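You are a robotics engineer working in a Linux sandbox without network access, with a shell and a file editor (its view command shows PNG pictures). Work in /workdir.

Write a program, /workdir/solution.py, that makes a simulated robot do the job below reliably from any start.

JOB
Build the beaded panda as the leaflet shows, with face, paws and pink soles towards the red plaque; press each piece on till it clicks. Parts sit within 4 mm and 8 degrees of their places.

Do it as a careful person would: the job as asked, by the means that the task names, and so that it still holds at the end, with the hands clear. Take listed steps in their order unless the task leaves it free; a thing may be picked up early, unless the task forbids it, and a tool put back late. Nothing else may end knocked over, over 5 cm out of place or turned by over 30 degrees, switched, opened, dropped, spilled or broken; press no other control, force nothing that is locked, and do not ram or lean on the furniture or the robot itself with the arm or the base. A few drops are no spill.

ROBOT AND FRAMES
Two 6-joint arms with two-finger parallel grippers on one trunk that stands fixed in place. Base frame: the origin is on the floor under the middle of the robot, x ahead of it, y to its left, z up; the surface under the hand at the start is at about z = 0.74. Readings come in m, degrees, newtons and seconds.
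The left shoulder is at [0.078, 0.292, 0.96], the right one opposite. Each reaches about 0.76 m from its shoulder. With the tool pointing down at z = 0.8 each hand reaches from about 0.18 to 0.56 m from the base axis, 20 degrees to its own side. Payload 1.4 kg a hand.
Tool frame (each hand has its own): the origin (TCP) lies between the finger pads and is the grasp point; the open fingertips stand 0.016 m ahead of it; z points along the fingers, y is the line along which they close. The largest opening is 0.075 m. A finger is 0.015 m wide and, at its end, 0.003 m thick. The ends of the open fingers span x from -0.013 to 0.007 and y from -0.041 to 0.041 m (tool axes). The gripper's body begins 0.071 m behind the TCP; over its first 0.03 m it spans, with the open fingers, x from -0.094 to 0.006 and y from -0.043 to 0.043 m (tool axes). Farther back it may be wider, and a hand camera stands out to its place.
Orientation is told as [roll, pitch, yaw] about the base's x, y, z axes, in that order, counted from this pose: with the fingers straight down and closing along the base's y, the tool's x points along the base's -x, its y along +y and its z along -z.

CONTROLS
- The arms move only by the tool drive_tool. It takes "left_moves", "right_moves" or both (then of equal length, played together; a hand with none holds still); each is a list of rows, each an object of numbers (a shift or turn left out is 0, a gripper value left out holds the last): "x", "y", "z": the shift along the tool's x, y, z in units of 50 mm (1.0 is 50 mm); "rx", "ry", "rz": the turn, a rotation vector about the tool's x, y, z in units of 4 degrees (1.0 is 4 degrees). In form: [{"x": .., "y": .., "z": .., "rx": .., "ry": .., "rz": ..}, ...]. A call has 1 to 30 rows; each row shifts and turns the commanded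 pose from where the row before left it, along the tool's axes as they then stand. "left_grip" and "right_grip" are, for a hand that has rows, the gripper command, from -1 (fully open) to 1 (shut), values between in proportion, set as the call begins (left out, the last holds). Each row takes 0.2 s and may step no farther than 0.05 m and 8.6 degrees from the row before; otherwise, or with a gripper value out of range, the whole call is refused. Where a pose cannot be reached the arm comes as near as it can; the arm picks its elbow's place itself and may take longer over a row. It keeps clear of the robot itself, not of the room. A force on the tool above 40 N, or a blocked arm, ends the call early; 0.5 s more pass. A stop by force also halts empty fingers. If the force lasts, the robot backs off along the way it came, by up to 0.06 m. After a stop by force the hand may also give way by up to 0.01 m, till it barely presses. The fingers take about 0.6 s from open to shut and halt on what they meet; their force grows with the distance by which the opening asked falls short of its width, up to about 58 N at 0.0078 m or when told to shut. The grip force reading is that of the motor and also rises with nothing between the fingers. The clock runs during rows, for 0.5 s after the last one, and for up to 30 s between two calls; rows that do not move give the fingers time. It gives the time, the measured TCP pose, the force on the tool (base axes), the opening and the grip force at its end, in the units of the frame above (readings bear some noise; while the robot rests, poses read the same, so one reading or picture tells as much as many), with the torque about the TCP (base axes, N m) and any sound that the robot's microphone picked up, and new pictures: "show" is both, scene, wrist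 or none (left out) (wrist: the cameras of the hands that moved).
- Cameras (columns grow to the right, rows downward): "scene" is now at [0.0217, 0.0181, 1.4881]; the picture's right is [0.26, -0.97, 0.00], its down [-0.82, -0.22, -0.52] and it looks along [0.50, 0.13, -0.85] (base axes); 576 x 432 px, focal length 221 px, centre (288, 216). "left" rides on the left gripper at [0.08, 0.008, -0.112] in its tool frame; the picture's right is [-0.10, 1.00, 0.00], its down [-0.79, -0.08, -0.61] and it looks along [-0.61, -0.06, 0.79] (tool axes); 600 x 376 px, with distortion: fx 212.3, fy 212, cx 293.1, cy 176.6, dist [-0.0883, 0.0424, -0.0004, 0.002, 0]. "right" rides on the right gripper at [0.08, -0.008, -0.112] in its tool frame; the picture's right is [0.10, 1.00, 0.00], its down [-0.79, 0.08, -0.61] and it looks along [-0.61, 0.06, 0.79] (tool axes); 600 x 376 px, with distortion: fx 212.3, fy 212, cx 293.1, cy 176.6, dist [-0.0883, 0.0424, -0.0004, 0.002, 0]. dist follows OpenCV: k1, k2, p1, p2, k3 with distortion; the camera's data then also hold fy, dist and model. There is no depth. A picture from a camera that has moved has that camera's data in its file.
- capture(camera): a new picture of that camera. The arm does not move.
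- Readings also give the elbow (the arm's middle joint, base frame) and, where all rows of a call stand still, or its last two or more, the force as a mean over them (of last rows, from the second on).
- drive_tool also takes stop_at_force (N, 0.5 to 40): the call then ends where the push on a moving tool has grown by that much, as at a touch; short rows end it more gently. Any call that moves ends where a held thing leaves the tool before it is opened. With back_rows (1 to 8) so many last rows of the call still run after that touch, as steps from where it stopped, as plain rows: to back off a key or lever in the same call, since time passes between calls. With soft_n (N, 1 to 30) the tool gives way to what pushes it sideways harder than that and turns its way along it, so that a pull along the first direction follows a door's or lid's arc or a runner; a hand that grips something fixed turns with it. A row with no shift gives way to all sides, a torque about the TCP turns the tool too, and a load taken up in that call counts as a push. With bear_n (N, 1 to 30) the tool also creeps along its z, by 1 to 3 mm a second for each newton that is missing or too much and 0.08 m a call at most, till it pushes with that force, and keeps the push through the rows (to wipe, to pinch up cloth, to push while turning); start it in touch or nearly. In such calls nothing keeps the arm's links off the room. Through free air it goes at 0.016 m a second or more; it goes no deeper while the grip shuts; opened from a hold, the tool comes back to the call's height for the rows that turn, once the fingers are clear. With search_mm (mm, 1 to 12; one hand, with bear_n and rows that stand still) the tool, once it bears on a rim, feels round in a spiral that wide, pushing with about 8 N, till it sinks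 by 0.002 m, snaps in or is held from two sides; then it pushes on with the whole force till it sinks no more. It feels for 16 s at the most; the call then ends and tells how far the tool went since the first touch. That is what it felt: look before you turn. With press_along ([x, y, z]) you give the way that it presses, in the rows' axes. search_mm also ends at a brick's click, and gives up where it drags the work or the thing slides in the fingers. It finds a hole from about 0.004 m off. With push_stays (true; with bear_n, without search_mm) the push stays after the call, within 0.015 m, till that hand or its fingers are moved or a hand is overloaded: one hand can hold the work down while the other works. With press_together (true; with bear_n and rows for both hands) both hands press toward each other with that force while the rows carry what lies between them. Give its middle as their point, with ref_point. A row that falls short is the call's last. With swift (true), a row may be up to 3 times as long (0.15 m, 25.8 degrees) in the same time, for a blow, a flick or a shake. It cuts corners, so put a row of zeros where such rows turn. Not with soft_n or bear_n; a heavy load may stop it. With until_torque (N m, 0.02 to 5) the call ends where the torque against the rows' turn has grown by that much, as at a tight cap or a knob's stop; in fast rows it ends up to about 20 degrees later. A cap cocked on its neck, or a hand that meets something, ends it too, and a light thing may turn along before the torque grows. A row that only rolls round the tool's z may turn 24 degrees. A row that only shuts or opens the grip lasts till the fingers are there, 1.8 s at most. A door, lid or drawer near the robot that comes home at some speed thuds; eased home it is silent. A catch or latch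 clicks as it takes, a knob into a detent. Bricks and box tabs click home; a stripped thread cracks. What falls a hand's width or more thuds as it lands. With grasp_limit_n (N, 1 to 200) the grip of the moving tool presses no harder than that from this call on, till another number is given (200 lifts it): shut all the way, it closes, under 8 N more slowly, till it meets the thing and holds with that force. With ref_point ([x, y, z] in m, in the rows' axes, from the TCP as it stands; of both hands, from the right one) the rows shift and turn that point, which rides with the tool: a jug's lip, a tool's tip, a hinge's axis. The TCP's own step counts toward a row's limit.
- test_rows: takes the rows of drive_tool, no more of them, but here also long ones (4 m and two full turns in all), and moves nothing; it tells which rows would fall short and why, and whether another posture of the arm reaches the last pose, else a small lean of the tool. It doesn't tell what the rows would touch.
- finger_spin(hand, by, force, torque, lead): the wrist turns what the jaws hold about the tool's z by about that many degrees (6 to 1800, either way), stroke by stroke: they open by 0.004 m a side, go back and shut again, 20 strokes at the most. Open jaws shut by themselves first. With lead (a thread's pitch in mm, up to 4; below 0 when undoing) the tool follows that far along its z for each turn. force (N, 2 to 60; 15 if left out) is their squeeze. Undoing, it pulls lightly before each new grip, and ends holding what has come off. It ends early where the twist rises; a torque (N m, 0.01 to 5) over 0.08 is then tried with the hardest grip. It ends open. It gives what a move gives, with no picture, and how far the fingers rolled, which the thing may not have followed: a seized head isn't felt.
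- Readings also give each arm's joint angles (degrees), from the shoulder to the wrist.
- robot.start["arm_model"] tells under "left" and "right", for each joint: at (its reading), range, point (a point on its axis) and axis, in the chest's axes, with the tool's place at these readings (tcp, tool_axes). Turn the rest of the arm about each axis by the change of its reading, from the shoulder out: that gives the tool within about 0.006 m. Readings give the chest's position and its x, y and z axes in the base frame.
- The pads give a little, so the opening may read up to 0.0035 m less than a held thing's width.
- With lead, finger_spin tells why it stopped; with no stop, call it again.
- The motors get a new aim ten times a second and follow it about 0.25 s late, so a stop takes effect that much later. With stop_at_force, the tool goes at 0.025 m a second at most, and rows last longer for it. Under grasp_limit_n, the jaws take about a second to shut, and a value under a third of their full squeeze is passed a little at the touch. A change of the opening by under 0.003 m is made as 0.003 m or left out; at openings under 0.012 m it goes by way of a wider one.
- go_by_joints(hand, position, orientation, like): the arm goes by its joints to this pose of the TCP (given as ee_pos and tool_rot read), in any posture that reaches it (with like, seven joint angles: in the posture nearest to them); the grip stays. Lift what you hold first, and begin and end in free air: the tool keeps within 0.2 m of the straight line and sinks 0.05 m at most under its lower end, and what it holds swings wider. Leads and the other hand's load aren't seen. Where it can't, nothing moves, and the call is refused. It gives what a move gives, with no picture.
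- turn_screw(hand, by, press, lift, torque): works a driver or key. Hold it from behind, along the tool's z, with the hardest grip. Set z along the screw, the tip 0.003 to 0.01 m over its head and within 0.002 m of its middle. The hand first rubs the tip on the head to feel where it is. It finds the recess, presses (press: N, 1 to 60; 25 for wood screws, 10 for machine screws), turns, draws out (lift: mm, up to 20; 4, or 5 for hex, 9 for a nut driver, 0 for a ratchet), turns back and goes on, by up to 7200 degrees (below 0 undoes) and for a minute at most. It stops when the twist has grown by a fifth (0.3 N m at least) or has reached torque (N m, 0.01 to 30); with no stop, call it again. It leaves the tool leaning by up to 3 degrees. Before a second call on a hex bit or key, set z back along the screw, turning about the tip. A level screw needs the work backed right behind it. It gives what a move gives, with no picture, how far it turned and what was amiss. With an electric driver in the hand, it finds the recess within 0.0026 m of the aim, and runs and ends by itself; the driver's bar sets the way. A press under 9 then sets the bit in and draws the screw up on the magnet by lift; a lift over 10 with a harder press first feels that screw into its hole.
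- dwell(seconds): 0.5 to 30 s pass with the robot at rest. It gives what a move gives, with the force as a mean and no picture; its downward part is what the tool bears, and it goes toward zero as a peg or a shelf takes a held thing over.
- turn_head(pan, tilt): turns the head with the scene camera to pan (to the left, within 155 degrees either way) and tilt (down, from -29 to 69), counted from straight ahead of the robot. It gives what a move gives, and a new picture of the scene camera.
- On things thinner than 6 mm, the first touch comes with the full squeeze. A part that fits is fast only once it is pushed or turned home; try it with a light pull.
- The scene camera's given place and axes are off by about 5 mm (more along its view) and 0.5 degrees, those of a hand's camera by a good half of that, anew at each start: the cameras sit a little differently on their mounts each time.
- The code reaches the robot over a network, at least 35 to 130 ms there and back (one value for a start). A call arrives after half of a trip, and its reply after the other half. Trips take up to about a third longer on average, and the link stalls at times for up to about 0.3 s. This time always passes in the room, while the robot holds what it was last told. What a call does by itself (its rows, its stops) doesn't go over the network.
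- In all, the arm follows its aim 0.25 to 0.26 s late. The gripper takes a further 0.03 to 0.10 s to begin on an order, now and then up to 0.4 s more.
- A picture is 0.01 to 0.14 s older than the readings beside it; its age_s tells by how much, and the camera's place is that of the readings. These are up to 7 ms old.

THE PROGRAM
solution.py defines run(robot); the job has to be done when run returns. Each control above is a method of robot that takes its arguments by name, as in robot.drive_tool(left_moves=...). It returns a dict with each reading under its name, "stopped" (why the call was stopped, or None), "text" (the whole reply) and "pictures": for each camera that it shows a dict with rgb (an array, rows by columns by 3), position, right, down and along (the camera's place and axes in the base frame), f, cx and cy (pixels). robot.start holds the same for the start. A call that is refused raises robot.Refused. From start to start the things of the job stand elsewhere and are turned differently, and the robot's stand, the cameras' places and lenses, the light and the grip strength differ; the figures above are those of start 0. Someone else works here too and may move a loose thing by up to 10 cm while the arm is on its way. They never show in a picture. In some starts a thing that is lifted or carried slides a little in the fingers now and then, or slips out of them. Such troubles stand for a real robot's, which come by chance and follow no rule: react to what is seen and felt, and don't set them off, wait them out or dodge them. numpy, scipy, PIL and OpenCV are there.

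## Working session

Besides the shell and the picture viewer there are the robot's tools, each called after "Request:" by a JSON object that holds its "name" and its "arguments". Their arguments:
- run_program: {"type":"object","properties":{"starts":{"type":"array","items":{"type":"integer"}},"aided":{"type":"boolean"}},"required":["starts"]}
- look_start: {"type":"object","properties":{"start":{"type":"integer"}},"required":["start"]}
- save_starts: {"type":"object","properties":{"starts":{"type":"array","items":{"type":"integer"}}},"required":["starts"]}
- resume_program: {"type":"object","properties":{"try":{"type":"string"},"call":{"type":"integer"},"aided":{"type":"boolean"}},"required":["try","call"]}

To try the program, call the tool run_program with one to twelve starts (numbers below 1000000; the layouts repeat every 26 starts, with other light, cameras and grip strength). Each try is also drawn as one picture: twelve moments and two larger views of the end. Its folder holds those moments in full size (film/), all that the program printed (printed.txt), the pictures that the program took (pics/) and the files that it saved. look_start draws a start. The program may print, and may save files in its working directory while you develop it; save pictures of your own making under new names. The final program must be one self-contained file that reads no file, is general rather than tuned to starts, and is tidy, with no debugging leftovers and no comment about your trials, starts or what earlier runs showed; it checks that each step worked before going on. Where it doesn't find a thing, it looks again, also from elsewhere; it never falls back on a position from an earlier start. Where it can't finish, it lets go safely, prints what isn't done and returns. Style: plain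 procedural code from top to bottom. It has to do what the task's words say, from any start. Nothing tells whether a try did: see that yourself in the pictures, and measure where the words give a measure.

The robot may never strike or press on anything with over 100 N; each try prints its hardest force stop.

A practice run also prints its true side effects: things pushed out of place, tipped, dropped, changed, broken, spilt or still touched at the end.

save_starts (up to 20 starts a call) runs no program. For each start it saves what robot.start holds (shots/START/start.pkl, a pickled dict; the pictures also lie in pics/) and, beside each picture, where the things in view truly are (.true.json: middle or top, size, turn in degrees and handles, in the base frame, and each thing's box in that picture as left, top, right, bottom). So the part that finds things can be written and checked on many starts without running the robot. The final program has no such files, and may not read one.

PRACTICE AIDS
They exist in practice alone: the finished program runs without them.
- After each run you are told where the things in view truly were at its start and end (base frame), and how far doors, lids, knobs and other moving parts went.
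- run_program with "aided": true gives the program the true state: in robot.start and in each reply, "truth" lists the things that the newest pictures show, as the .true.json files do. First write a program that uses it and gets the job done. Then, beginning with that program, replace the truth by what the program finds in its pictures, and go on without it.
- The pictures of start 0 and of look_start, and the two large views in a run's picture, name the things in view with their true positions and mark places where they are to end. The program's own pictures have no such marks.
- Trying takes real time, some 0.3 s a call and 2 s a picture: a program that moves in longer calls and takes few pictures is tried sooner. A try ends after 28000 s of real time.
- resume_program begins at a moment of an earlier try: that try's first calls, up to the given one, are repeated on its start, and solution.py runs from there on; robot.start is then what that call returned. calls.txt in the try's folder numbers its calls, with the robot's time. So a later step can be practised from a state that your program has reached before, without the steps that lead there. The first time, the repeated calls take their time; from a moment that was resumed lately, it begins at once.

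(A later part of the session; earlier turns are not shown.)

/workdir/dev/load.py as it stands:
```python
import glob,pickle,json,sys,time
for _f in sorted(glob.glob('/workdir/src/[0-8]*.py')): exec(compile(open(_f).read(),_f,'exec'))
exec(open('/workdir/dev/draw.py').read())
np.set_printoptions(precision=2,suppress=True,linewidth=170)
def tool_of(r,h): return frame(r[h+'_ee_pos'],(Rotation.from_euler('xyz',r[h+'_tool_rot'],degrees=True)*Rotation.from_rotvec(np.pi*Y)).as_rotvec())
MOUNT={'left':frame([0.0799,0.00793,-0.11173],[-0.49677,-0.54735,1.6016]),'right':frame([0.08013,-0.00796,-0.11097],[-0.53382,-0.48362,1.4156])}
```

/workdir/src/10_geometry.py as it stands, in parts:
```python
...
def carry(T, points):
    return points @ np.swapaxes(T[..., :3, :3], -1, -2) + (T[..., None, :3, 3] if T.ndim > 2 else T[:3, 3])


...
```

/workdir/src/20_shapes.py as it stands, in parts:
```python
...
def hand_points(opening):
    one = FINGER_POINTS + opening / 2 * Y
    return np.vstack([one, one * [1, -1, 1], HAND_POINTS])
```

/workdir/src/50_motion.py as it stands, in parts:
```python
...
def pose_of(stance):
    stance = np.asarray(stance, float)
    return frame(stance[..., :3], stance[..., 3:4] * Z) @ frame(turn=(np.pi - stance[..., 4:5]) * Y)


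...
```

```bash
cd /workdir; cat > /tmp/a.py <<'E'
exec(open('dev/load.py').read())
R=pickle.load(open('runs/017_start19/R.pkl','rb'))
bad=np.array(['short' in t for s,t in R]); T=pose_of(np.array([s for s,t in R]))
def score(pts,x0,z0,z1):
    W=carry(T,pts); hit=((W[...,0]<x0)&(W[...,2]>z0)&(W[...,2]<z1)).any(1); return (hit&~bad).sum(),(~hit&bad).sum()
allp=hand_points(0.075); nocam=allp[allp[:,0]<0.02]
for name,pts in (('all',allp),('nocam',nocam)):
    res=[(sum(score(pts,x0,z0,z1)),score(pts,x0,z0,z1),round(x0,3),z0,z1) for x0 in np.arange(0.1,0.22,0.005) for z0 in (0,0.8,0.84,0.86,0.88) for z1 in (0.87,0.89,0.9,0.91,0.92,0.94,1.0)]
    res.sort(); print(name,res[:5]); print([r for r in res if r[1][1]==0][:3])
cam=carry(T,np.array([[0.08,0,-0.112]]))[:,0]
o=np.argsort(cam[:,0])
print([(int(cam[i,0]*1e3),int(cam[i,1]*1e3),int(cam[i,2]*1e3),'X' if bad[i] else '.') for i in o if (bad[i] and cam[i,0]>0.165) or (not bad[i] and cam[i,0]<0.16)])
E
python3 /tmp/a.py
```

```text
all [(np.int64(34), (np.int64(12), np.int64(22)), np.float64(0.15), 0, 0.87), (np.int64(34), (np.int64(12), np.int64(22)), np.float64(0.15), 0.8, 0.87), (np.int64(34), (np.int64(12), np.int64(22)), np.float64(0.15), 0.84, 0.87), (np.int64(35), (np.int64(19), np.int64(16)), np.float64(0.16), 0.86, 0.87), (np.int64(35), (np.int64(20), np.int64(15)), np.float64(0.16), 0.84, 0.87)]
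[(np.int64(130), (np.int64(130), np.int64(0)), np.float64(0.175), 0.86, 1.0), (np.int64(131), (np.int64(131), np.int64(0)), np.float64(0.175), 0.84, 1.0), (np.int64(132), (np.int64(132), np.int64(0)), np.float64(0.175), 0, 1.0)]
nocam [(np.int64(29), (np.int64(11), np.int64(18)), np.float64(0.155), 0, 0.89), (np.int64(29), (np.int64(11), np.int64(18)), np.float64(0.155), 0.8, 0.89), (np.int64(29), (np.int64(15), np.int64(14)), np.float64(0.155), 0, 0.9), (np.int64(29), (np.int64(15), np.int64(14)), np.float64(0.155), 0.8, 0.9), (np.int64(30), (np.int64(4), np.int64(26)), np.float64(0.145), 0, 0.9)]
[(np.int64(89), (np.int64(89), np.int64(0)), np.float64(0.2), 0.88, 0.94), (np.int64(92), (np.int64(92), np.int64(0)), np.float64(0.2), 0.86, 0.94), (np.int64(94), (np.int64(94), np.int64(0)), np.float64(0.2), 0, 0.94)]
[(65, -28, 979, '.'), (76, 43, 962, '.'), (81, -28, 917, '.'), (81, 209, 996, '.'), (83, 185, 984, '.'), (83, 556, 948, '.'), (84, 496, 902, '.'), (86, 183, 924, '.'), (90, 518, 982, '.'), (93, 58, 920, '.'), (96, 385, 996, '.'), (96, 124, 953, '.'), (98, 395, 954, '.'), (102, 76, 977, '.'), (105, 219, 909, '.'), (107, 497, 851, '.'), (110, 411, 942, '.'), (112, 2, 881, '.'), (117, 214, 881, '.'), (118, 519, 964, '.'), (118, 104, 971, '.'), (119, -5, 989, '.'), (123, 109, 893, '.'), (125, 152, 936, '.'), (125, 606, 958, '.'), (132, 243, 1004, '.'), (135, 375, 905, '.'), (135, 551, 959, '.'), (136, 230, 911, '.'), (137, 277, 1003, '.'), (137, 292, 1003, '.'), (140, 324, 992, '.'), (142, 102, 1017, '.'), (143, 396, 948, '.'), (145, 16, 983, '.'), (147, 379, 905, '.'), (148, -35, 979, '.'), (148, 19, 902, '.'), (150, 409, 884, '.'), (151, 240, 913, '.'), (154, 429, 921, '.'), (154, 115, 900, '.'), (155, 236, 934, '.'), (156, 183, 878, '.'), (157, 558, 857, '.'), (158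, 221, 904, '.'), (165, 94, 920, 'X'), (165, 50, 890, 'X'), (168, 157, 959, 'X'), (169, 45, 950, 'X'), (169, 348, 862, 'X'), (170, 425, 867, 'X'), (172, 168, 978, 'X'), (172, 272, 846, 'X'), (174, 58, 888, 'X'), (176, 351, 834, 'X'), (177, 263, 829, 'X'), (184, 318, 927, 'X'), (185, 414, 944, 'X'), (190, -131, 841, 'X'), (207, 425, 921, 'X'), (208, 254, 862, 'X'), (209, 62, 918, 'X'), (211, 62, 879, 'X'), (236, 30, 927, 'X'), (245, 366, 950, 'X'), (249, 335, 898, 'X'), (258, 429, 889, 'X'), (262, 254, 929, 'X'), (267, 507, 884, 'X'), (289, 455, 807, 'X'), (297, 483, 901, 'X'), (320, 130, 897, 'X'), (324, 12, 791, 'X'), (350, 1, 834, 'X')]
```

```bash
cd /workdir; ls; ls src dev runs; wc -l src/*.py dev/*.py; cat src/10_geometry.py src/20_shapes.py
```

```text
dev
pics
runs
shots
solution.py
src
start0
dev:
aid.py
draw.py
layouts.pkl
lib0.py
load.py
mont.py
pl0.py
vis0.py

runs:
002_start1
004_start1
005_start1
006_start1
007_start20
008_start20
009_start3
010_start20
011_start20
012_start3
012_start7
013_start20
014_start19
015_start19
016_start19
017_start19

src:
10_geometry.py
20_shapes.py
30_vision.py
40_estimate.py
50_motion.py
  101 src/10_geometry.py
   77 src/20_shapes.py
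  175 src/30_vision.py
  106 src/40_estimate.py
  211 src/50_motion.py
   30 dev/aid.py
   19 dev/draw.py
   94 dev/lib0.py
    6 dev/load.py
   14 dev/mont.py
   53 dev/pl0.py
   18 dev/vis0.py
  904 total
import cv2
import numpy as np
from scipy import ndimage
from scipy.spatial import ConvexHull
from scipy.spatial.transform import Rotation

MM = 0.001
DEG = np.pi / 180
TABLE = 0.74
X, Y, Z = np.eye(3)
RANDOM = np.random.default_rng(0)


# ---------------------------------------------------------------- frames

def frame(shift=(0, 0, 0), turn=(0, 0, 0)):
    """4 x 4 frames from shifts and rotation vectors."""
    shift, turn = np.broadcast_arrays(np.asarray(shift, float), np.asarray(turn, float))
    T = np.zeros(shift.shape[:-1] + (4, 4))
    T[..., :3, :3] = Rotation.from_rotvec(turn.reshape(-1, 3).copy()).as_matrix().reshape(shift.shape + (3,))
    T[..., :3, 3] = shift
    T[..., 3, 3] = 1
    return T


def nudge(step):
    return frame(step[:3], step[3:])


def between(A, B):
    """The shift and turn, in A's axes, that lead from frame A to frame B."""
    T = np.linalg.inv(A) @ B
    return np.r_[T[:3, 3], Rotation.from_matrix(T[:3, :3]).as_rotvec()]


def carry(T, points):
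    return points @ np.swapaxes(T[..., :3, :3], -1, -2) + (T[..., None, :3, 3] if T.ndim > 2 else T[:3, 3])


def adjoint(T):
    R = T[:3, :3]
    return np.block([[R, np.cross(T[:3, 3], R.T).T], [np.zeros((3, 3)), R]])


def standing(x, y, yaw=0.0):
    """The frame of a thing that stands upright on the table."""
    x, y, yaw = np.broadcast_arrays(x, y, yaw)
    return frame(np.stack([x, y, np.full(x.shape, TABLE)], -1), yaw[..., None] * Z)


def yaw_of(T):
    return np.arctan2(T[..., 1, 0], T[..., 0, 0])


def wrap(angle):
    return (angle + np.pi) % (2 * np.pi) - np.pi


def combos(*ranges):
    return np.stack(np.meshgrid(*ranges, indexing="ij"), -1).reshape(-1, len(ranges))


def unit(v):
    return v / np.maximum(np.linalg.norm(v, axis=-1, keepdims=True), 1e-12)


# ---------------------------------------------------------------- the arms

HANDS = ("left", "right")
SHOULDER = {"left": np.array([0.06, 0.3, 0.96]), "right": np.array([0.06, -0.3, 0.96])}
LINKS = [((0, 0, 0), Z), ((0.02, 0, 0), Y), ((0, 0, 0.264), Y), ((0.245, 0, 0.06), Y), ((0, 0, -0.074), X), ((0, 0, 0), Z)]
FLANGE = frame((-0.044, 0, -0.1663), np.pi * Y)
LOWEST = np.array([-140, -88, -66, -178, -88, -118]) * DEG
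HIGHEST = np.array([140, 118, 85, -2, 88, 118]) * DEG
STIFFNESS = np.array([80, 80, 80, 10, 10, 10.0])


def forward(hand, joints):
    """The tool's frame at these joint angles, and each joint's screw axis."""
    T, screws = frame(SHOULDER[hand]), []
    for (offset, axis), angle in zip(LINKS, joints):
        T = T @ frame(offset, axis * angle)
        way = T[:3, :3] @ axis
        screws.append(np.r_[np.cross(T[:3, 3], way), way])
    return T @ FLANGE, np.array(screws).T


def backward(hand, T):
    """Joint angles for tool frames; not a number where they are out of reach."""
    W = T @ np.linalg.inv(FLANGE)
    x, y, z = np.moveaxis(W[..., :3, 3] - SHOULDER[hand], -1, 0)
    swing = np.arctan2(y, x)
    A = frame(turn=-swing[..., None] * Z) @ W
    pitch = np.arctan2(A[..., 0, 2], A[..., 2, 2])
    out, up = np.hypot(x, y) - 0.02 + 0.074 * np.sin(pitch), z + 0.074 * np.cos(pitch)
    upper, fore, span = 0.264, np.hypot(0.245, 0.06), np.hypot(out, up)
    with np.errstate(invalid="ignore"):
        lift = np.arctan2(out, up) - np.arccos((upper ** 2 + span ** 2 - fore ** 2) / (2 * upper * span))
        elbow = np.arcsin((upper ** 2 + fore ** 2 - span ** 2) / (2 * upper * fore)) + np.arctan2(0.06, 0.245)
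    return np.stack([swing, lift, elbow, pitch - lift - elbow, np.arcsin(np.clip(-A[..., 1, 2], -1, 1)),
                     np.arctan2(A[..., 1, 0], A[..., 1, 1])], -1)


# ---------------------------------------------------------------- shapes
# A shape is a list of convex pieces, each (corner points, colour). Sizes are written in mm.
# A part's frame lies in the mouth of its hole, z up, with its front towards -y.

def ball(centre, radii, colour, floor=0, ceiling=1000, turn=(0, 0, 0), count=260):
    k = np.arange(count) + 0.5
    z = 1 - 2 * k / count
    rim = np.sqrt(1 - z * z)
    points = carry(frame(centre, np.array(turn) * DEG), np.c_[rim * np.cos(2.4 * k), rim * np.sin(2.4 * k), z] * radii)
    points[:, 2] = points[:, 2].clip(floor, ceiling)
    return points * MM, colour


def drum(x, y, radius, bottom, top, colour):
    angle, z = combos(np.arange(24) * 15 * DEG, [bottom, top]).T
    return np.c_[x + radius * np.cos(angle), y + radius * np.sin(angle), z] * MM, colour


def block(length, width, height, colour, edge=2):
    corners = combos([edge - length / 2, length / 2 - edge], [edge - width / 2, width / 2 - edge], [edge, height - edge])
    return np.vstack([ball(corner, edge, colour, count=60)[0] for corner in corners]), colour


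def moved(T, shape):
    return [(carry(T, points), colour) for points, colour in shape]


PLINTH = [block(140, 120, 22, "wood"), drum(50, -13, 9.5, 22, 34, "brass")]


def finger(side, opening, sections):
    """A finger as convex pieces between cross-sections (z, back, front, thickness), in the tool's frame."""
    rings = [np.array([(x, side * (opening / MM / 2 + y), z) for x in (back, front) for y in (0, thick)]) * MM
             for z, back, front, thick in sections]
    return [(np.vstack(pair), "black") for pair in zip(rings, rings[1:])]


FINGER_LOOK = [(14.2, -5.1, 7.2, 2.3), (-12.7, -25.5, 7.6, 6.9), (-45, -44.7, 9.4, 18.1)]
FINGER_ROOT = [(-41, -44, 10, 19), (-70, -70, 10, 24)]
PALM = [(combos([-90, 11], [-50, 50], [-56, -170]) * MM, "black")]


def fingers(opening, sections=FINGER_LOOK):
    return finger(1, opening, sections) + finger(-1, opening, sections)


def gripper(opening):
    return fingers(opening) + fingers(opening, FINGER_ROOT) + PALM


def cloud(shape, spacing):
    """Points about this far apart all over a shape's surface."""
    found = []
    for piece, _ in shape:
        hull = ConvexHull(piece)
        faces = piece[hull.simplices]
        area = np.linalg.norm(np.cross(faces[:, 1] - faces[:, 0], faces[:, 2] - faces[:, 0]), axis=1)
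        chosen = faces[RANDOM.choice(len(faces), int(4 * hull.area / spacing ** 2), p=area / area.sum())]
        found += [piece, np.einsum("nk,nka->na", RANDOM.dirichlet([0.5] * 3, len(chosen)), chosen)]
    points = np.vstack(found)
    return points[np.unique(np.round(points / spacing).astype(int) @ [1, 1000, 1000000], return_index=True)[1]]


FINGER_SOLID = [(16, -12, 7, 3), (-11, -31, 8, 7), (-50, -68, 9, 22), (-71, -90, 9, 23)]
FINGER_POINTS = np.vstack([cloud(finger(1, 0, FINGER_SOLID[:2]), 4 * MM), cloud(finger(1, 0, FINGER_SOLID[1:]), 12 * MM)])
HAND_POINTS = cloud([(combos([-94, 8], [-46, 46], [-71, -101]) * MM, "black"),
                     drum(-44, 0, 36, -140, -101, "black"),
                     ball((-44, 0, -180), (58, 58, 62), "black", -1000, count=30),
                     (combos([0, 70], [-14, 14], [-115, -140]) * MM, "black"),
                     (combos([62, 108], [-26, 26], [-98, -142]) * MM, "black")], 16 * MM)


def hand_points(opening):
    one = FINGER_POINTS + opening / 2 * Y
    return np.vstack([one, one * [1, -1, 1], HAND_POINTS])
```

```bash
cd /workdir; cat src/0*.py; cat src/30_vision.py src/40_estimate.py
```

```text
# ---------------------------------------------------------------- pictures

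def camera_of(picture):
    axes = Rotation.from_matrix(np.array([picture["right"], picture["down"], picture["along"]]).T)
    return frame(picture["position"], axes.as_rotvec())


def pixels(picture, points):
    """Where points, given in the camera's axes, lie in the picture."""
    depth = np.maximum(points[..., 2], 1e-4)
    x, y = points[..., 0] / depth, points[..., 1] / depth
    k1, k2, p1, p2, k3 = picture.get("dist", np.zeros(5))
    r = x * x + y * y
    scale = 1 + r * (k1 + r * (k2 + r * k3))
    return np.stack([picture["cx"] + picture["f"] * (x * scale + 2 * p1 * x * y + p2 * (r + 2 * x * x)),
                     picture["cy"] + picture.get("fy", picture["f"]) * (y * scale + p1 * (r + 2 * y * y) + 2 * p2 * x * y)], -1)


def in_frame(picture, uv, border):
    return np.all((uv > border) & (uv < np.array(picture["rgb"].shape[1::-1]) - 1 - border), -1)


def colours_at(picture, uv):
    uv = uv.clip(-1e4, 1e4).astype(np.float32)
    return cv2.remap(picture["rgb"], uv[..., 0], uv[..., 1], cv2.INTER_CUBIC, borderMode=cv2.BORDER_REPLICATE).astype(float)


def tints(rgb):
    """Red against green, green against blue, and brightness, as logarithms."""
    r, g, b = np.moveaxis(np.log(rgb + 8.0), -1, 0)
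    return r - g, g - b, g


def table_tint(rgb):
    red, yellow, light = tints(rgb.reshape(-1, 3))
    table = (red > -0.05) & (red < 0.4) & (yellow > 0.4) & (yellow < 0.95) & (light > 4)
    if table.sum() < 50:
        return 0.19, 0.62, 5.0
    slant = np.percentile((red - 0.2 * yellow)[table], 25)
    table &= np.abs(red - 0.2 * yellow - slant) < 0.04
    return np.median(red[table]), np.median(yellow[table]), np.median(light[table])


def against_table(picture, rgb):
    """Tints relative to the table: its hue at any saturation has no red, and a neutral grey no yellow."""
    red, yellow, light = tints(rgb)
    table_red, table_yellow, table_light = picture["table"]
    return red - table_red - 0.2 * (yellow - table_yellow), 1 + (yellow - table_yellow) / 0.56, light - table_light


def ramp(value, low, high):
    return np.clip((value - low) / (high - low), 0, 1)


def likeness(picture, rgb, colour):
    """From 0 to 1: how much these pixels look like that material."""
    red, yellow, light = against_table(picture, rgb)
    if colour == "black":
        return ramp(light + 0.8 * yellow.clip(0, 1), -0.35, -0.85) * ramp(red, -0.25, -0.15)
    if colour == "white":
        return ramp(yellow, 0.6, 0.3) * ramp(light, -1.1, -0.7) * ramp(red, 0.16, 0.08)
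    if colour == "green":
        return ramp(red, -0.08, -0.3) * ramp(yellow, 0.3, 0.6)
    if colour == "pink":
        return ramp(red, 0.12, 0.3) * ramp(yellow, 0.4, 0.2)
    if colour == "wood":
        return ramp(red, 0.015, 0.085) * ramp(yellow, 0.1, 0.3) * ramp(light, -1.6, -1.2)
    if colour == "brass":
        return ramp(yellow, 0.95, 1.45) * ramp(red, -0.2, -0.1)
    return ramp(np.abs(red), 0.075, 0.035) * ramp(yellow, 0.4, 0.6) * ramp(light, -1.3, -0.9)


def silhouette(points):
    """The rim points of a convex piece given in the camera's axes, in order, and the rim's outward normals."""
    ahead = np.flatnonzero(points[:, 2] > 8 * MM)
    if len(ahead) < 3:
        return None
    flat = points[ahead, :2] / points[ahead, 2:]
    order = cv2.convexHull(flat.astype(np.float32), returnPoints=False)[:, 0]
    side = np.roll(flat[order], -1, 0) - flat[order]
    return points[ahead[order]], flat[order], unit(np.c_[side[:, 1], -side[:, 0]]), np.linalg.norm(side, axis=1)


def gap_to(shape, points):
    """How far, as an angle, the lines of sight to these points pass from a shape; all in the camera's axes."""
    flat = points[:, :2] / np.maximum(points[:, 2:], 1e-4)
    gap = np.full(len(points), np.inf)
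    for piece, _ in shape:
        rim = silhouette(piece)
        if rim:
            gap = np.minimum(gap, (flat @ rim[2].T - np.sum(rim[1] * rim[2], 1)).max(1))
    return gap


def outline(picture, shape, others):
    """Points along the free outline of a shape in the camera's axes, with their outward ways and colours."""
    found = [(np.zeros((0, 3)), np.zeros((0, 3)), np.zeros(0, str))]
    for index, (piece, colour) in enumerate(shape):
        rim = silhouette(piece)
        if not rim:
            continue
        corners, _, normals, lengths = rim
        ends = np.cumsum(lengths)
        along = np.arange(0.5 * 3, ends[-1] * picture["f"], 3 if colour != "wood" else 6)[:600] / picture["f"]
        k = np.searchsorted(ends, along)
        share = ((ends[k] - along) / lengths[k])[:, None]
        points = corners[k] * share + np.roll(corners, -1, 0)[k] * (1 - share)
        rest = shape[:index] + shape[index + 1:]
        free = gap_to([p for p in rest if p[1] != "wood"], points) * picture["f"] > (4 if colour == "wood" else 0.3)
        free &= gap_to([p for p in others if p[1] != "wood" or colour == "wood"], points) * picture["f"] > 4
        free &= in_frame(picture, pixels(picture, points), 6) & (np.hypot(*points.T[:2]) < 1.5 * points[:, 2])
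        found.append((points[free], np.c_[normals[k], np.zeros(len(k))][free], np.full(free.sum(), colour)))
    return [np.concatenate(column) for column in zip(*found)]


def find_edges(picture, points, outward, colours, reach):
    """Searches across an outline for the edges of its materials. Gives the pixels, the normals and which are clear."""
    uv = pixels(picture, points)
    tangent = unit(pixels(picture, points + np.cross(outward, Z) * 1e-5) - uv)
    normal = tangent[:, ::-1] * [1, -1]
    normal *= np.sign(np.sum((pixels(picture, points + outward * 1e-5) - uv) * normal, 1))[:, None]
    steps = np.arange(-2 * round(reach) - 10, 2 * round(reach) + 11) / 2
    rgb = np.mean([colours_at(picture, (uv + k * tangent)[:, None] + normal[:, None] * steps[:, None]) for k in (-1.2, 0, 1.2)], 0)
    like = np.zeros(rgb.shape[:2])
    for colour in set(colours):
        like[colours == colour] = likeness(picture, rgb[colours == colour], colour)
    drop = ndimage.correlate1d(like, np.r_[np.ones(8), 0, -np.ones(8)] / 8, axis=1)
    row = np.arange(len(uv))[:, None]
    at = 10 + np.argmax((drop - 0.15 * np.abs(steps) / (reach + 2))[:, 10:-10], 1)[:, None]
    contrast = rgb[row, at + np.arange(3, 7)].mean(1) - rgb[row, at - np.arange(3, 7)].mean(1)
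    slope = ndimage.gaussian_filter1d(np.einsum("nsc,nc->ns", rgb, contrast), 1.6, axis=1, order=1)
    peak = at - 3 + np.argmax(slope[row, at + np.arange(-3, 4)], 1)[:, None]
    before, top, after = slope[row, peak + np.arange(-1, 2)].T
    offset = steps[peak[:, 0]] + 0.5 * np.clip(0.5 * (before - after) / np.minimum(before - 2 * top + after, -1e-9), -1, 1)
    return uv + normal * offset[:, None], normal, drop[row, at][:, 0] > 0.4


def fit_view(picture, shape, guess, spread, others=()):
    """Fits a shape's frame in the camera's axes to its outline, from a guess with this covariance.

    Gives the frame, what the picture tells about a further step from it (rows @ step = values),
    the number of outline points in view and the share of them that lie on an edge.
    """
    T, trust, reach = guess, np.linalg.inv(spread), None
    view = {"frame": guess, "rows": np.zeros((6, 6)), "values": np.zeros(6), "points": 0, "match": 0.0}
    for last in [False] * 5 + [True]:
        points, outward, colours = outline(picture, moved(T, shape), others)
        if len(points) < 8:
            return view
        local = carry(np.linalg.inv(T), points)
        uv = pixels(picture, points)
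        motion = np.stack([pixels(picture, carry(T @ nudge(step), local)) - uv for step in np.eye(6) * 1e-6], -1) * 1e6
        if reach is None:
            reach = np.clip(2.5 * np.sqrt(np.einsum("nai,ij,naj->n", motion, spread, motion).mean()), 3, 40)
        edges, normal, clear = find_edges(picture, points, outward, colours, reach)
        rows = np.c_[np.einsum("na,nai->ni", normal, motion), np.ones(len(uv))]
        misses = np.sum((edges - uv) * normal, 1)
        # Edges in the shadow along the table are the least exact; neighbouring points err alike.
        base = clear * np.where((colours == "wood") & (local[:, 2] < 4 * MM), 0.04, 1) * np.where(colours == "wood", 0.5, 0.35)
        prior = np.zeros((7, 7))
        prior[:6, :6], prior[6, 6] = trust, 1 / 0.4 ** 2
        step = np.zeros(7)
        for width in (reach / 2, reach / 4, reach / 5, reach / 5):
            weight = base / (1 + ((misses - rows @ step) / max(width, 1.0)) ** 2) ** 2
            known, pull = rows.T @ (rows * weight[:, None]), rows.T @ (misses * weight)
            step = np.linalg.solve(known + prior, pull - prior @ np.r_[between(guess, T), 0])
        if not last:
            T, reach = T @ nudge(step[:6]), max(reach / 2, 3)
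    bloat = known[:6, 6] / (known[6, 6] + prior[6, 6])
    strength, ways = np.linalg.eigh(known[:6, :6] - np.outer(bloat, known[6, :6]))
    root = np.sqrt(np.maximum(strength, 1e-6))
    return {"frame": T, "rows": root[:, None] * ways.T, "values": ways.T @ (pull[:6] - bloat * pull[6]) / root,
            "points": len(points), "match": np.mean(clear & (np.abs(misses - rows @ step) < 2))}


# ---------------------------------------------------------------- calibration and tracking
# An arm's errors are 15 numbers: six joint offsets, a shift of its base, and the shift and turn of its camera.
# A track joins the views that one hand took of one thing, and estimates the thing's frame and these errors.

ARMS = {}
PLAY = np.array([0.1, 0.05, 0.05, 0.1, 0.1, 0.1]) * DEG


def spread_of(shift, rise, lean, yaw):
    return np.diag(np.square([shift * MM, shift * MM, rise * MM, lean * DEG, lean * DEG, yaw * DEG]))


def first_errors(hand):
    """What is known of an arm's errors beforehand: its base is set so that the tool is about right over the table."""
    T, screws = forward(hand, backward(hand, frame((0.35, 0.7 * SHOULDER[hand][1], 0.85), np.pi * Y)))
    mix = np.eye(15)
    mix[6:9, :6] = -(adjoint(frame(-T[:3, 3])) @ screws)[:3]
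    size = np.r_[np.array([0.7, 0.7, 0.7, 4, 1, 1]) * DEG, np.array([8, 8, 5, 2, 2, 2.5]) * MM, [0.3 * DEG] * 3]
    return {"errors": np.zeros(15), "spread": mix @ np.diag(size ** 2) @ mix.T}


def true_tool(hand, joints):
    errors = ARMS[hand]["errors"]
    return frame(errors[6:9]) @ forward(hand, joints + errors[:6])[0]


def joints_for(hand, T):
    """The joint readings at which the tool truly has these frames."""
    errors = ARMS[hand]["errors"]
    return backward(hand, frame(-errors[6:9]) @ T) - errors[:6]


def mount(hand):
    return ARMS[hand]["mount"] @ nudge(ARMS[hand]["errors"][9:])


def new_track(hand, shape, pose, spread):
    arm = ARMS[hand]
    prior = np.zeros((21, 21))
    prior[:15, :15], prior[15:, 15:] = arm["spread"], spread
    return {"hand": hand, "shape": shape, "views": [], "first": (arm["errors"], pose, np.linalg.inv(prior)),
            "errors": arm["errors"], "pose": pose, "spread": prior}


def expect(track, joints):
    """The tracked thing's frame in the camera's axes, how it changes with the unknowns, and its scatter."""
    errors = track["errors"]
    T, screws = forward(track["hand"], joints + errors[:6])
    base = frame(errors[6:9])
    camera = base @ T @ ARMS[track["hand"]]["mount"] @ nudge(errors[9:])
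    moves = np.c_[adjoint(base) @ screws, np.eye(6)[:, :3], adjoint(camera)]
    change = np.c_[-adjoint(np.linalg.inv(track["pose"])) @ moves, np.eye(6)]
    scatter = (change[:, :6] * PLAY ** 2) @ change[:, :6].T + spread_of(0.15, 0.15, 0.03, 0.03)
    return np.linalg.inv(camera) @ track["pose"], change, scatter


def solve(track):
    """Fits the thing's frame and the arm's errors to all views; a view that disagrees with the rest counts less."""
    first_errors_, first_pose, trust = track["first"]
    for turn in range(5):
        known = trust.copy()
        pull = -trust @ np.r_[track["errors"] - first_errors_, between(first_pose, track["pose"])]
        for view in track["views"]:
            T, change, scatter = expect(track, view["joints"])
            whiten = np.linalg.inv(np.linalg.cholesky(np.eye(6) + view["rows"] @ scatter @ view["rows"].T))
            rows = whiten @ view["rows"] @ change
            misses = whiten @ (view["values"] - view["rows"] @ between(view["frame"], T))
            view["strain"] = misses @ misses
            weight = 1 / (1 + view["strain"] / 25) if turn > 1 else 1
            known += weight * rows.T @ rows
            pull += weight * rows.T @ misses
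        step = np.linalg.solve(known, pull)
        track["errors"], track["pose"] = track["errors"] + step[:15], track["pose"] @ nudge(step[15:])
    track["spread"] = np.linalg.inv(known)


def observe(track, picture, others=()):
    """Fits the tracked thing in a picture; others are shapes in the tool's frame that may hide it."""
    T, change, scatter = expect(track, picture["joints"])
    to_camera = np.linalg.inv(ARMS[track["hand"]]["mount"] @ nudge(track["errors"][9:]))
    hiding = moved(to_camera, gripper(picture["opening"]) + list(others))
    view = fit_view(picture, track["shape"], T, 2 * (change @ track["spread"] @ change.T + scatter), hiding)
    return dict(view, joints=picture["joints"], picture=picture, hiding=hiding)


def learn(track):
    ARMS[track["hand"]].update(errors=track["errors"], spread=track["spread"][:15, :15])


def learn_mount(hand, pictures):
    """Finds from the fingers in these pictures how the camera sits on the hand."""
    arm = ARMS[hand]
    nominal, turn = np.linalg.inv(arm["mount"]), adjoint(arm["mount"])
    found = []
    for picture in pictures:
        roots = moved(nominal, fingers(picture["opening"], FINGER_ROOT) + PALM)
        view = fit_view(picture, fingers(picture["opening"]), nominal, turn @ arm["spread"][9:, 9:] @ turn.T, roots)
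        if view["match"] > 0.6:
            found.append(between(arm["mount"], np.linalg.inv(view["frame"])))
    if found:
        at_tips = np.linalg.inv(turn)
        arm["errors"] = np.r_[arm["errors"][:9], np.median(found, 0)]
        arm["spread"][9:, 9:] = at_tips @ spread_of(0.4, 0.5, 0.3, 0.3) @ at_tips.T
    return bool(found)cat: 'src/0*.py': No such file or directory
```

```bash
cd /workdir; cat src/50_motion.py dev/aid.py /tmp/e1.py dev/load.py dev/draw.py
```

```text
# ---------------------------------------------------------------- moving
# A stance is (x, y, z, heading, tilt): the fingers close along a level line and lean by tilt towards the heading.

WORLD = {}
OPEN = 0.075
CELL = 2 * MM
CORNER = np.array([0.0, -0.7])
GRID = (480, 750)
MARGINS = np.array([1, 2, 4, 7])


class Trouble(Exception):
    """A step went wrong and has to be begun again."""


def pose_of(stance):
    stance = np.asarray(stance, float)
    return frame(stance[..., :3], stance[..., 3:4] * Z) @ frame(turn=(np.pi - stance[..., 4:5]) * Y)


def stance_of(T):
    heading = np.arctan2(-T[0, 1], T[1, 1])
    return np.r_[T[:3, 3], heading, np.arctan2(T[0, 2] * np.cos(heading) + T[1, 2] * np.sin(heading), -T[2, 2])]


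def raised(T, height):
    return frame(height * Z) @ T


def tool_reading(hand):
    reply = WORLD["reply"]
    turn = Rotation.from_euler("xyz", reply[hand + "_tool_rot"], degrees=True) * Rotation.from_rotvec(np.pi * Y)
    return frame(reply[hand + "_ee_pos"], turn.as_rotvec())


def joints_now(hand):
    return backward(hand, tool_reading(hand))


def tool_now(hand):
    return true_tool(hand, joints_now(hand))


def opening_now(hand):
    return WORLD["reply"][hand + "_grip_width"]


def jump(hand, joints):
    """Moves through free air to these joint readings, and so makes the commanded pose known."""
    T = forward(hand, joints)[0]
    angles = Rotation.from_matrix(T[:3, :3] @ np.diag([-1, 1, -1])).as_euler("xyz", degrees=True)
    WORLD["reply"] = WORLD["robot"].go_by_joints(hand=hand, position=T[:3, 3].tolist(), orientation=angles.tolist())
    ARMS[hand].update(command=T, lag=np.zeros(6), goal=None)


def drive(hand, path, step=25 * MM, opening=None, show=False):
    """Leads the command through these joint readings in rows of at most this step. Gives a picture if asked to."""
    arm, rows = ARMS[hand], []
    if not np.isfinite(path).all():
        raise Trouble("a pose is out of reach")
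    for joints in path:
        start = arm["command"]
        way = between(start, forward(hand, joints)[0])
        count = int(max(np.linalg.norm(way[:3]) / step, np.linalg.norm(way[3:]) / (8 * DEG))) + 1
        for k in range(1, count + 1):
            T = start @ nudge(way * k / count)
            row = between(arm["command"], T) / np.repeat([50 * MM, 4 * DEG], 3)
            rows.append(dict(zip(("x", "y", "z", "rx", "ry", "rz"), row.tolist())))
            arm["command"] = T
    rows += [{}] * (3 if opening is not None else int(show))
    extra = {} if opening is None else {hand + "_grip": float(np.clip(1 - 2 * opening / OPEN, -1, 1))}
    WORLD["clicked"] = False
    for first in range(0, len(rows), 30):
        shown = "wrist" if show and first + 30 >= len(rows) else "none"
        reply = WORLD["reply"] = WORLD["robot"].drive_tool(**{hand + "_moves": rows[first:first + 30]}, show=shown, **extra)
        WORLD["clicked"] |= "snap" in str(reply.get("heard"))
        if reply["stopped"]:
            arm.update(command=tool_reading(hand), lag=np.zeros(6), goal=None, unsure=True)
            raise Trouble(reply["stopped"])
    if show:
        picture = reply["pictures"][hand]
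        return dict(picture, table=table_tint(picture["rgb"][:260:3, ::3]), joints=joints_now(hand), opening=opening_now(hand))


def ease(hand, T, show=False):
    """A short move to a true tool frame. What the soft joints lagged behind the last one is made up for."""
    arm = ARMS[hand]
    if arm["goal"] is not None:
        arm["lag"] = np.clip(arm["lag"] + 0.8 * (arm["goal"] - joints_now(hand)), -4 * DEG, 4 * DEG)
    arm["goal"] = joints_for(hand, T)
    return drive(hand, [arm["goal"] + arm["lag"]], step=6 * MM, show=show)


def cells(points):
    index = ((points[..., :2] - CORNER) / CELL).astype(int)
    return index[..., 0].clip(0, GRID[0] - 1), index[..., 1].clip(0, GRID[1] - 1)


def disc(radius):
    return (np.hypot(*np.mgrid[-radius:radius + 1, -radius:radius + 1]) < radius + 0.5).astype(np.uint8)


def relief(points, ground=TABLE):
    """Height maps of these points, widened by each of the margins."""
    heights = np.zeros(GRID, np.float32) + np.float32(ground)
    np.maximum.at(heights, cells(points), points[:, 2].astype(np.float32))
    heights = cv2.morphologyEx(heights, cv2.MORPH_CLOSE, disc(1))
    return np.array([cv2.dilate(heights, disc(margin)) for margin in MARGINS])


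def clearance(T, points, maps):
    """For each frame, how many of the margins these points keep from everything below and beside them."""
    placed = carry(T.astype(np.float32), points.astype(np.float32))
    rows, columns = cells(placed)
    return sum(np.all(placed[..., 2] > heights[rows, columns], -1).astype(int) for heights in maps)


def joint_room(hand, T):
    """How far the joints stay from their limits at these true tool frames."""
    joints = joints_for(hand, T)
    return np.nan_to_num(np.minimum(joints - LOWEST, HIGHEST - joints).min(-1), nan=-1)


def route(hand, start, goal, points, maps):
    """The shortest clear way between two stances, as a list of legs; it runs in arcs about the shoulder."""
    centre = SHOULDER[hand][:2]
    ends = np.array([start, goal])
    bearing = np.arctan2(*(ends[:, :2] - centre).T[::-1])
    ends = np.c_[np.hypot(*(ends[:, :2] - centre).T), bearing, ends[:, 2], wrap(ends[:, 3] - bearing), ends[:, 4]]
    plans = [ends]
    for height, pull, bow in combos([0, 20, 45, 70, 100, 140, 180], [0, 40, 90, 160], [0, -90, 90]) * MM:
        turns = ends.copy()
        turns[:, 2] = np.maximum(ends[:, 2], ends[:, 2].min() + height)
        turns[:, 0] = np.minimum(ends[:, 0], ends[:, 0].max() - pull)
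        middle = [turns.mean(0) + [bow, 0, 0, 0, 0]] if bow else []
        plans.append(np.array([ends[0], turns[0], *middle, turns[1], ends[1]]))
    scale = np.array([1, 0.45, 1.5, 0.1, 0.15])
    plans.sort(key=lambda plan: np.linalg.norm(np.diff(plan, axis=0) * scale, axis=1).sum())
    best = (0, None)
    for plan in plans:
        legs = [np.linspace(a, b, int(np.linalg.norm((b - a) * scale) / (12 * MM)) + 2)[1:]
                for a, b in zip(plan, plan[1:]) if np.any(a != b) or len(plan) == 2]
        legs = [pose_of(np.c_[centre + leg[:, :1] * np.c_[np.cos(leg[:, 1]), np.sin(leg[:, 1])], leg[:, 2], leg[:, 3] + leg[:, 1], leg[:, 4]])
                for leg in legs]
        if not legs or joint_room(hand, np.concatenate(legs)).min() < 1 * DEG:
            continue
        poses = np.concatenate(legs)
        # The hand may be nearer to things at the two ends than on the way.
        from_end = np.minimum(np.arange(len(poses)), np.arange(len(poses))[::-1])
        kept = clearance(raised(poses, -np.minimum(from_end, 3)[:, None] * 4 * MM), points, maps)
        score = (kept + np.maximum(2 - from_end, 0) * (kept > 0)).min()
        if score > best[0]:
            best = (score, legs)
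        if score >= len(MARGINS):
            break
    return best[1] if best[0] >= 2 else None


def travel(hand, T, maps, load=np.zeros((0, 3)), opening=None, show=False):
    """Moves by a clear way to a true tool frame; load is what the hand holds, as points in the tool's frame."""
    arm = ARMS[hand]
    points = np.vstack([hand_points(opening_now(hand)), hand_points(opening or opening_now(hand)), load])
    legs = route(hand, stance_of(tool_now(hand)), stance_of(T), points, maps)
    if legs is None:
        raise Trouble("no clear way for the " + hand + " hand")
    path = [joints for leg in legs for joints in joints_for(hand, np.concatenate([leg[:-1][::-2][::-1], leg[-1:], leg[-1:]]))]
    arm.update(lag=np.zeros(6), goal=joints_for(hand, T))
    return drive(hand, path[:-1] + [arm["goal"]], step=35 * MM, opening=opening, show=show)


def parked(hand):
    side = np.sign(SHOULDER[hand][1])
    return pose_of([0.23, 0.47 * side, 1.0, 45 * DEG * side, 12 * DEG])


def next_viewpoint(track, maps, distance, load=np.zeros((0, 3))):
    """A tool frame from which the camera, about this far off, would learn most about the tracked thing."""
    hand, count = track["hand"], 2500
    marks = cloud(track["shape"], 4 * MM)
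    marks = marks[RANDOM.choice(len(marks), 14)]
    centre = carry(track["pose"], marks.mean(0))
    bearing = np.arctan2(*(centre - SHOULDER[hand])[1::-1])
    sight = unit(np.c_[RANDOM.uniform(-0.45, 0.45, count), RANDOM.uniform(-0.5, -0.05, count), np.ones(count)])
    ahead = carry(mount(hand), sight * distance * RANDOM.uniform(1, 1.9, (count, 1)))
    poses = pose_of(np.c_[np.zeros((count, 3)), bearing + RANDOM.uniform(-2.1, 2.1, count), RANDOM.uniform(0, 45 * DEG, count)])
    poses[:, :3, 3] = centre - np.einsum("nab,nb->na", poses[:, :3, :3], ahead)
    poses = poses[joint_room(hand, poses) > 6 * DEG][:500]
    doubt = min(3 * np.sqrt(track["spread"][3, 3]) * 0.2, 30 * MM)
    poses = poses[clearance(raised(poses, -18 * MM - doubt), np.vstack([hand_points(OPEN), load]), maps[-1:]) > 0][:120]
    hiding = moved(np.linalg.inv(mount(hand)), gripper(opening_now(hand) if len(load) else OPEN))
    best = (-np.inf, None)
    for T in poses:
        joints = joints_for(hand, T)
        M, change, scatter = expect(track, joints)
        seen = carry(M, marks)
        eye, spots = (T @ mount(hand))[:3, 3], carry(track["pose"], marks)
        lines = spots[:, None] + unit(eye - spots)[:, None] * np.arange(20, 120, 6)[:, None] * MM
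        free = np.all(lines[..., 2] > maps[0][cells(lines)] - 3 * MM, 1) | (spots[:, 2] < maps[0][cells(spots)] - 1 * MM)
        free &= (gap_to(hiding, seen) > 0.03) & (np.abs(seen[:, 0]) < 1.1 * seen[:, 2]) & (seen[:, 1] > -0.75 * seen[:, 2])
        flat = [carry(M @ nudge(step), marks[free]) for step in np.vstack([np.zeros(6), np.eye(6) * 1e-6])]
        flat = np.array([(p[:, :2] / p[:, 2:]).ravel() for p in flat])
        known = (flat[1:] - flat[0]) @ (flat[1:] - flat[0]).T * (120 / 1e-6) ** 2
        gain = np.linalg.slogdet(np.eye(6) + known @ (change @ track["spread"] @ change.T + scatter))[1]
        gain -= np.linalg.slogdet(np.eye(6) + known @ scatter)[1]
        gain += 8 * free.mean() - 0.4 * np.abs(joints - joints_now(hand)).max() - 2 * np.hypot(*unit(eye - centre)[:2]) ** 2
        best = max(best, (gain, T), key=lambda pair: pair[0])
    if best[1] is None:
        raise Trouble("no place to look from")
    return best[1]

import pickle,time
np.set_printoptions(precision=2,suppress=True,linewidth=170)
OUT=open('out.txt','w')
def log(*a):
    print('%6.1f'%WORLD['reply']['clock'],*a,file=OUT); OUT.flush()
TRUTH={}
def note_truth(r):
    for t in r.get('truth',[]):
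        k=[k for k in TRUTH if k[0]==t['name'] and np.linalg.norm(np.array(TRUTH[k]['centre'])-t['centre'])<0.02]
        TRUTH[k[0] if k else (t['name'],len(TRUTH))]=t
def true_shape(t,pad=2):
    s=np.array(t['size'])*1e3
    if 'leaflet' in t['name']:
        sh=[(np.array([[x,y,z] for x in(-210,210) for y,z in((-96,0),(96,0),(96,265),(-96,30))])*MM,'white')]
    else: sh=[(combos([-s[0]/2-pad,s[0]/2+pad],[-s[1]/2-pad,s[1]/2+pad],[0,(t['foot_top_z'][1]-TABLE)*1e3])*MM,'wood' if 'plinth' in t['name'] else 'black')]
    return moved(standing(*t['centre'][:2],t['yaw']*DEG),sh)
def start_up(robot):
    WORLD.update(robot=robot,reply=robot.start)
    for h in HANDS:
        ARMS[h]=dict(first_errors(h),mount=np.linalg.inv(tool_reading(h))@camera_of(robot.start['pictures'][h]))
    for h in HANDS: jump(h,joints_for(h,parked(h)))
_drive=drive
def drive(hand,path,*a,**k):
    try: return _drive(hand,path,*a,**k)
    finally:
        r=WORLD['reply']; d=between(ARMS[hand]['command'],tool_reading(hand))
        ex=[l for l in r['text'].split('\n') if not any(l.startswith(k) for k in ('left_','right_','chest','head','left joints','right joints','clock','pictures'))]
        if ex or np.linalg.norm(d[:3])>VERBOSE: log('   drive',hand,len(path),'off',d[:3]*1e3,d[3:]/DEG,'q',r[hand+'_joint angles'],'F',r[hand+'_ft_force'],ex)
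VERBOSE=0.015
VERBOSE=0
def run(robot):
    start_up(robot); D=dict(scene=[],views=[],mount={h:ARMS[h]['mount'] for h in HANDS})
    for pan,tilt in ((10,57),(10,69),(10,45)):
        r=robot.turn_head(pan=pan,tilt=tilt); note_truth(r); D['scene'].append((r['pictures']['scene'],r['truth']))
    note_truth(robot.start)
    things=list(TRUTH.values()); log([t['name'] for t in things])
    pts={id(t):cloud(true_shape(t),2*MM) for t in things}
    maps=relief(np.vstack(list(pts.values())))
    pl=[t for t in things if 'plinth' in t['name']][0]
    for h in HANDS:
        tr=new_track(h,PLINTH,standing(*pl['centre'][:2],pl['yaw']*DEG),spread_of(0.5,0.2,0.05,0.5)); pics=[]
        for i in range(9):
            t0=time.time(); T=next_viewpoint(tr,maps,0.18); t1=time.time()
            P=travel(h,T,maps,show=True); pics.append(P); v=observe(tr,P)
            if v['match']>0.5: tr['views'].append(v); solve(tr); learn(tr)
            log(h,i,stance_of(T)*[1e3,1e3,1e3,57.3,57.3],'match %.2f'%v['match'],v['points'],'dq',tr['errors'][:6]/DEG,'%.1f %.1f'%(t1-t0,time.time()-t1))
            D['views'].append((h,pl,P))
        ARMS[h].update(first_errors(h)); learn_mount(h,pics)
        tr2=new_track(h,PLINTH,tr['first'][1],spread_of(0.5,0.2,0.05,0.5)); tr2['views']=tr['views']; solve(tr2); learn(tr2)
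        log('cal',tr2['errors'][:6]/DEG,tr2['errors'][6:]*1e3,[round(v['strain']) for v in tr2['views']])
        for t in things:
            if not any(k in t['name'] for k in ('panda','bamboo')) or t is pl: continue
            c=np.array(t['centre'])
            if min(HANDS,key=lambda k:np.linalg.norm((SHOULDER[k]-c)[:2]))!=h: continue
            s=np.array(t['size'])*500
            tr=new_track(h,[ball((0,0,s[2]),s,'black')],standing(*c[:2],t['yaw']*DEG),spread_of(5,5,5,5))
            m2=relief(np.vstack([p for k,p in pts.items()]))
            for i in range(7 if any(k in t['name'] for k in('head','yoke','foot','sprig')) else 4):
                try:
                    T=next_viewpoint(tr,m2,0.13 if 'stalk' not in t['name'] else 0.2); P=travel(h,T,maps,show=True)
                except Trouble as e: log(t['name'],e); continue
                M=expect(tr,P['joints'])[0]; Hh=np.c_[np.eye(3)[:2]@M[:3,:3],np.zeros((2,3))]*3000
                tr['views'].append(dict(frame=M,rows=np.r_[Hh,np.zeros((4,6))],values=np.zeros(6),joints=P['joints'])); solve(tr)
                D['views'].append((h,t,P))
            log(t['name'],'done')
        for w in (0.055,0.02,0.075):
            D['views'].append((h,None,drive(h,[joints_now(h)],opening=w,show=True)))
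        travel(h,parked(h),maps)
    pickle.dump(D,open('D.pkl','wb'))
import glob,pickle,json,sys,time
for _f in sorted(glob.glob('/workdir/src/[0-8]*.py')): exec(compile(open(_f).read(),_f,'exec'))
exec(open('/workdir/dev/draw.py').read())
np.set_printoptions(precision=2,suppress=True,linewidth=170)
def tool_of(r,h): return frame(r[h+'_ee_pos'],(Rotation.from_euler('xyz',r[h+'_tool_rot'],degrees=True)*Rotation.from_rotvec(np.pi*Y)).as_rotvec())
MOUNT={'left':frame([0.0799,0.00793,-0.11173],[-0.49677,-0.54735,1.6016]),'right':frame([0.08013,-0.00796,-0.11097],[-0.53382,-0.48362,1.4156])}
def draw_fit(picture,shape,T,others=(),reach=3,scale=3,pad=25,full=False):
    pts,out,col=outline(picture,moved(T,shape),others)
    im=picture['rgb'][...,::-1]
    im=cv2.resize((255*(im/255.)**0.75).astype(np.uint8),None,fx=scale,fy=scale,interpolation=cv2.INTER_CUBIC)
    allp=pixels(picture,carry(T,np.vstack([p for p,c in shape])))
    if len(pts):
        e,n,ok=find_edges(picture,pts,out,col,reach)
        for a,b,o in zip(pixels(picture,pts),e,ok):
            cv2.circle(im,tuple(np.round((a+.5)*scale-.5).astype(int)),1,(255,255,0),-1)
            cv2.circle(im,tuple(np.round((b+.5)*scale-.5).astype(int)),1,(0,255,0) if o else (0,0,255),-1)
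    if full: return im[::-1,::-1]
    c=(allp.min(0)+allp.max(0))/2; h=(allp.max(0)-allp.min(0)).max()/2+pad
    return cv2.getRectSubPix(im,(int(2*h*scale),)*2,tuple(map(float,(c*scale).clip(0,[im.shape[1],im.shape[0]]))))[::-1,::-1]
def sheet(ims,out='/tmp/m.png',cols=4,size=400,labels=None):
    ims=[cv2.resize(np.ascontiguousarray(i),(size,int(size*i.shape[0]/i.shape[1])),interpolation=cv2.INTER_AREA) for i in ims]
    if labels:
        for i,l in zip(ims,labels): cv2.putText(i,str(l),(3,14),0,0.45,(0,0,0),3); cv2.putText(i,str(l),(3,14),0,0.45,(255,255,255),1)
    while len(ims)%cols: ims.append(ims[0]*0)
    cv2.imwrite(out,np.vstack([np.hstack(ims[i:i+cols]) for i in range(0,len(ims),cols)]))
```

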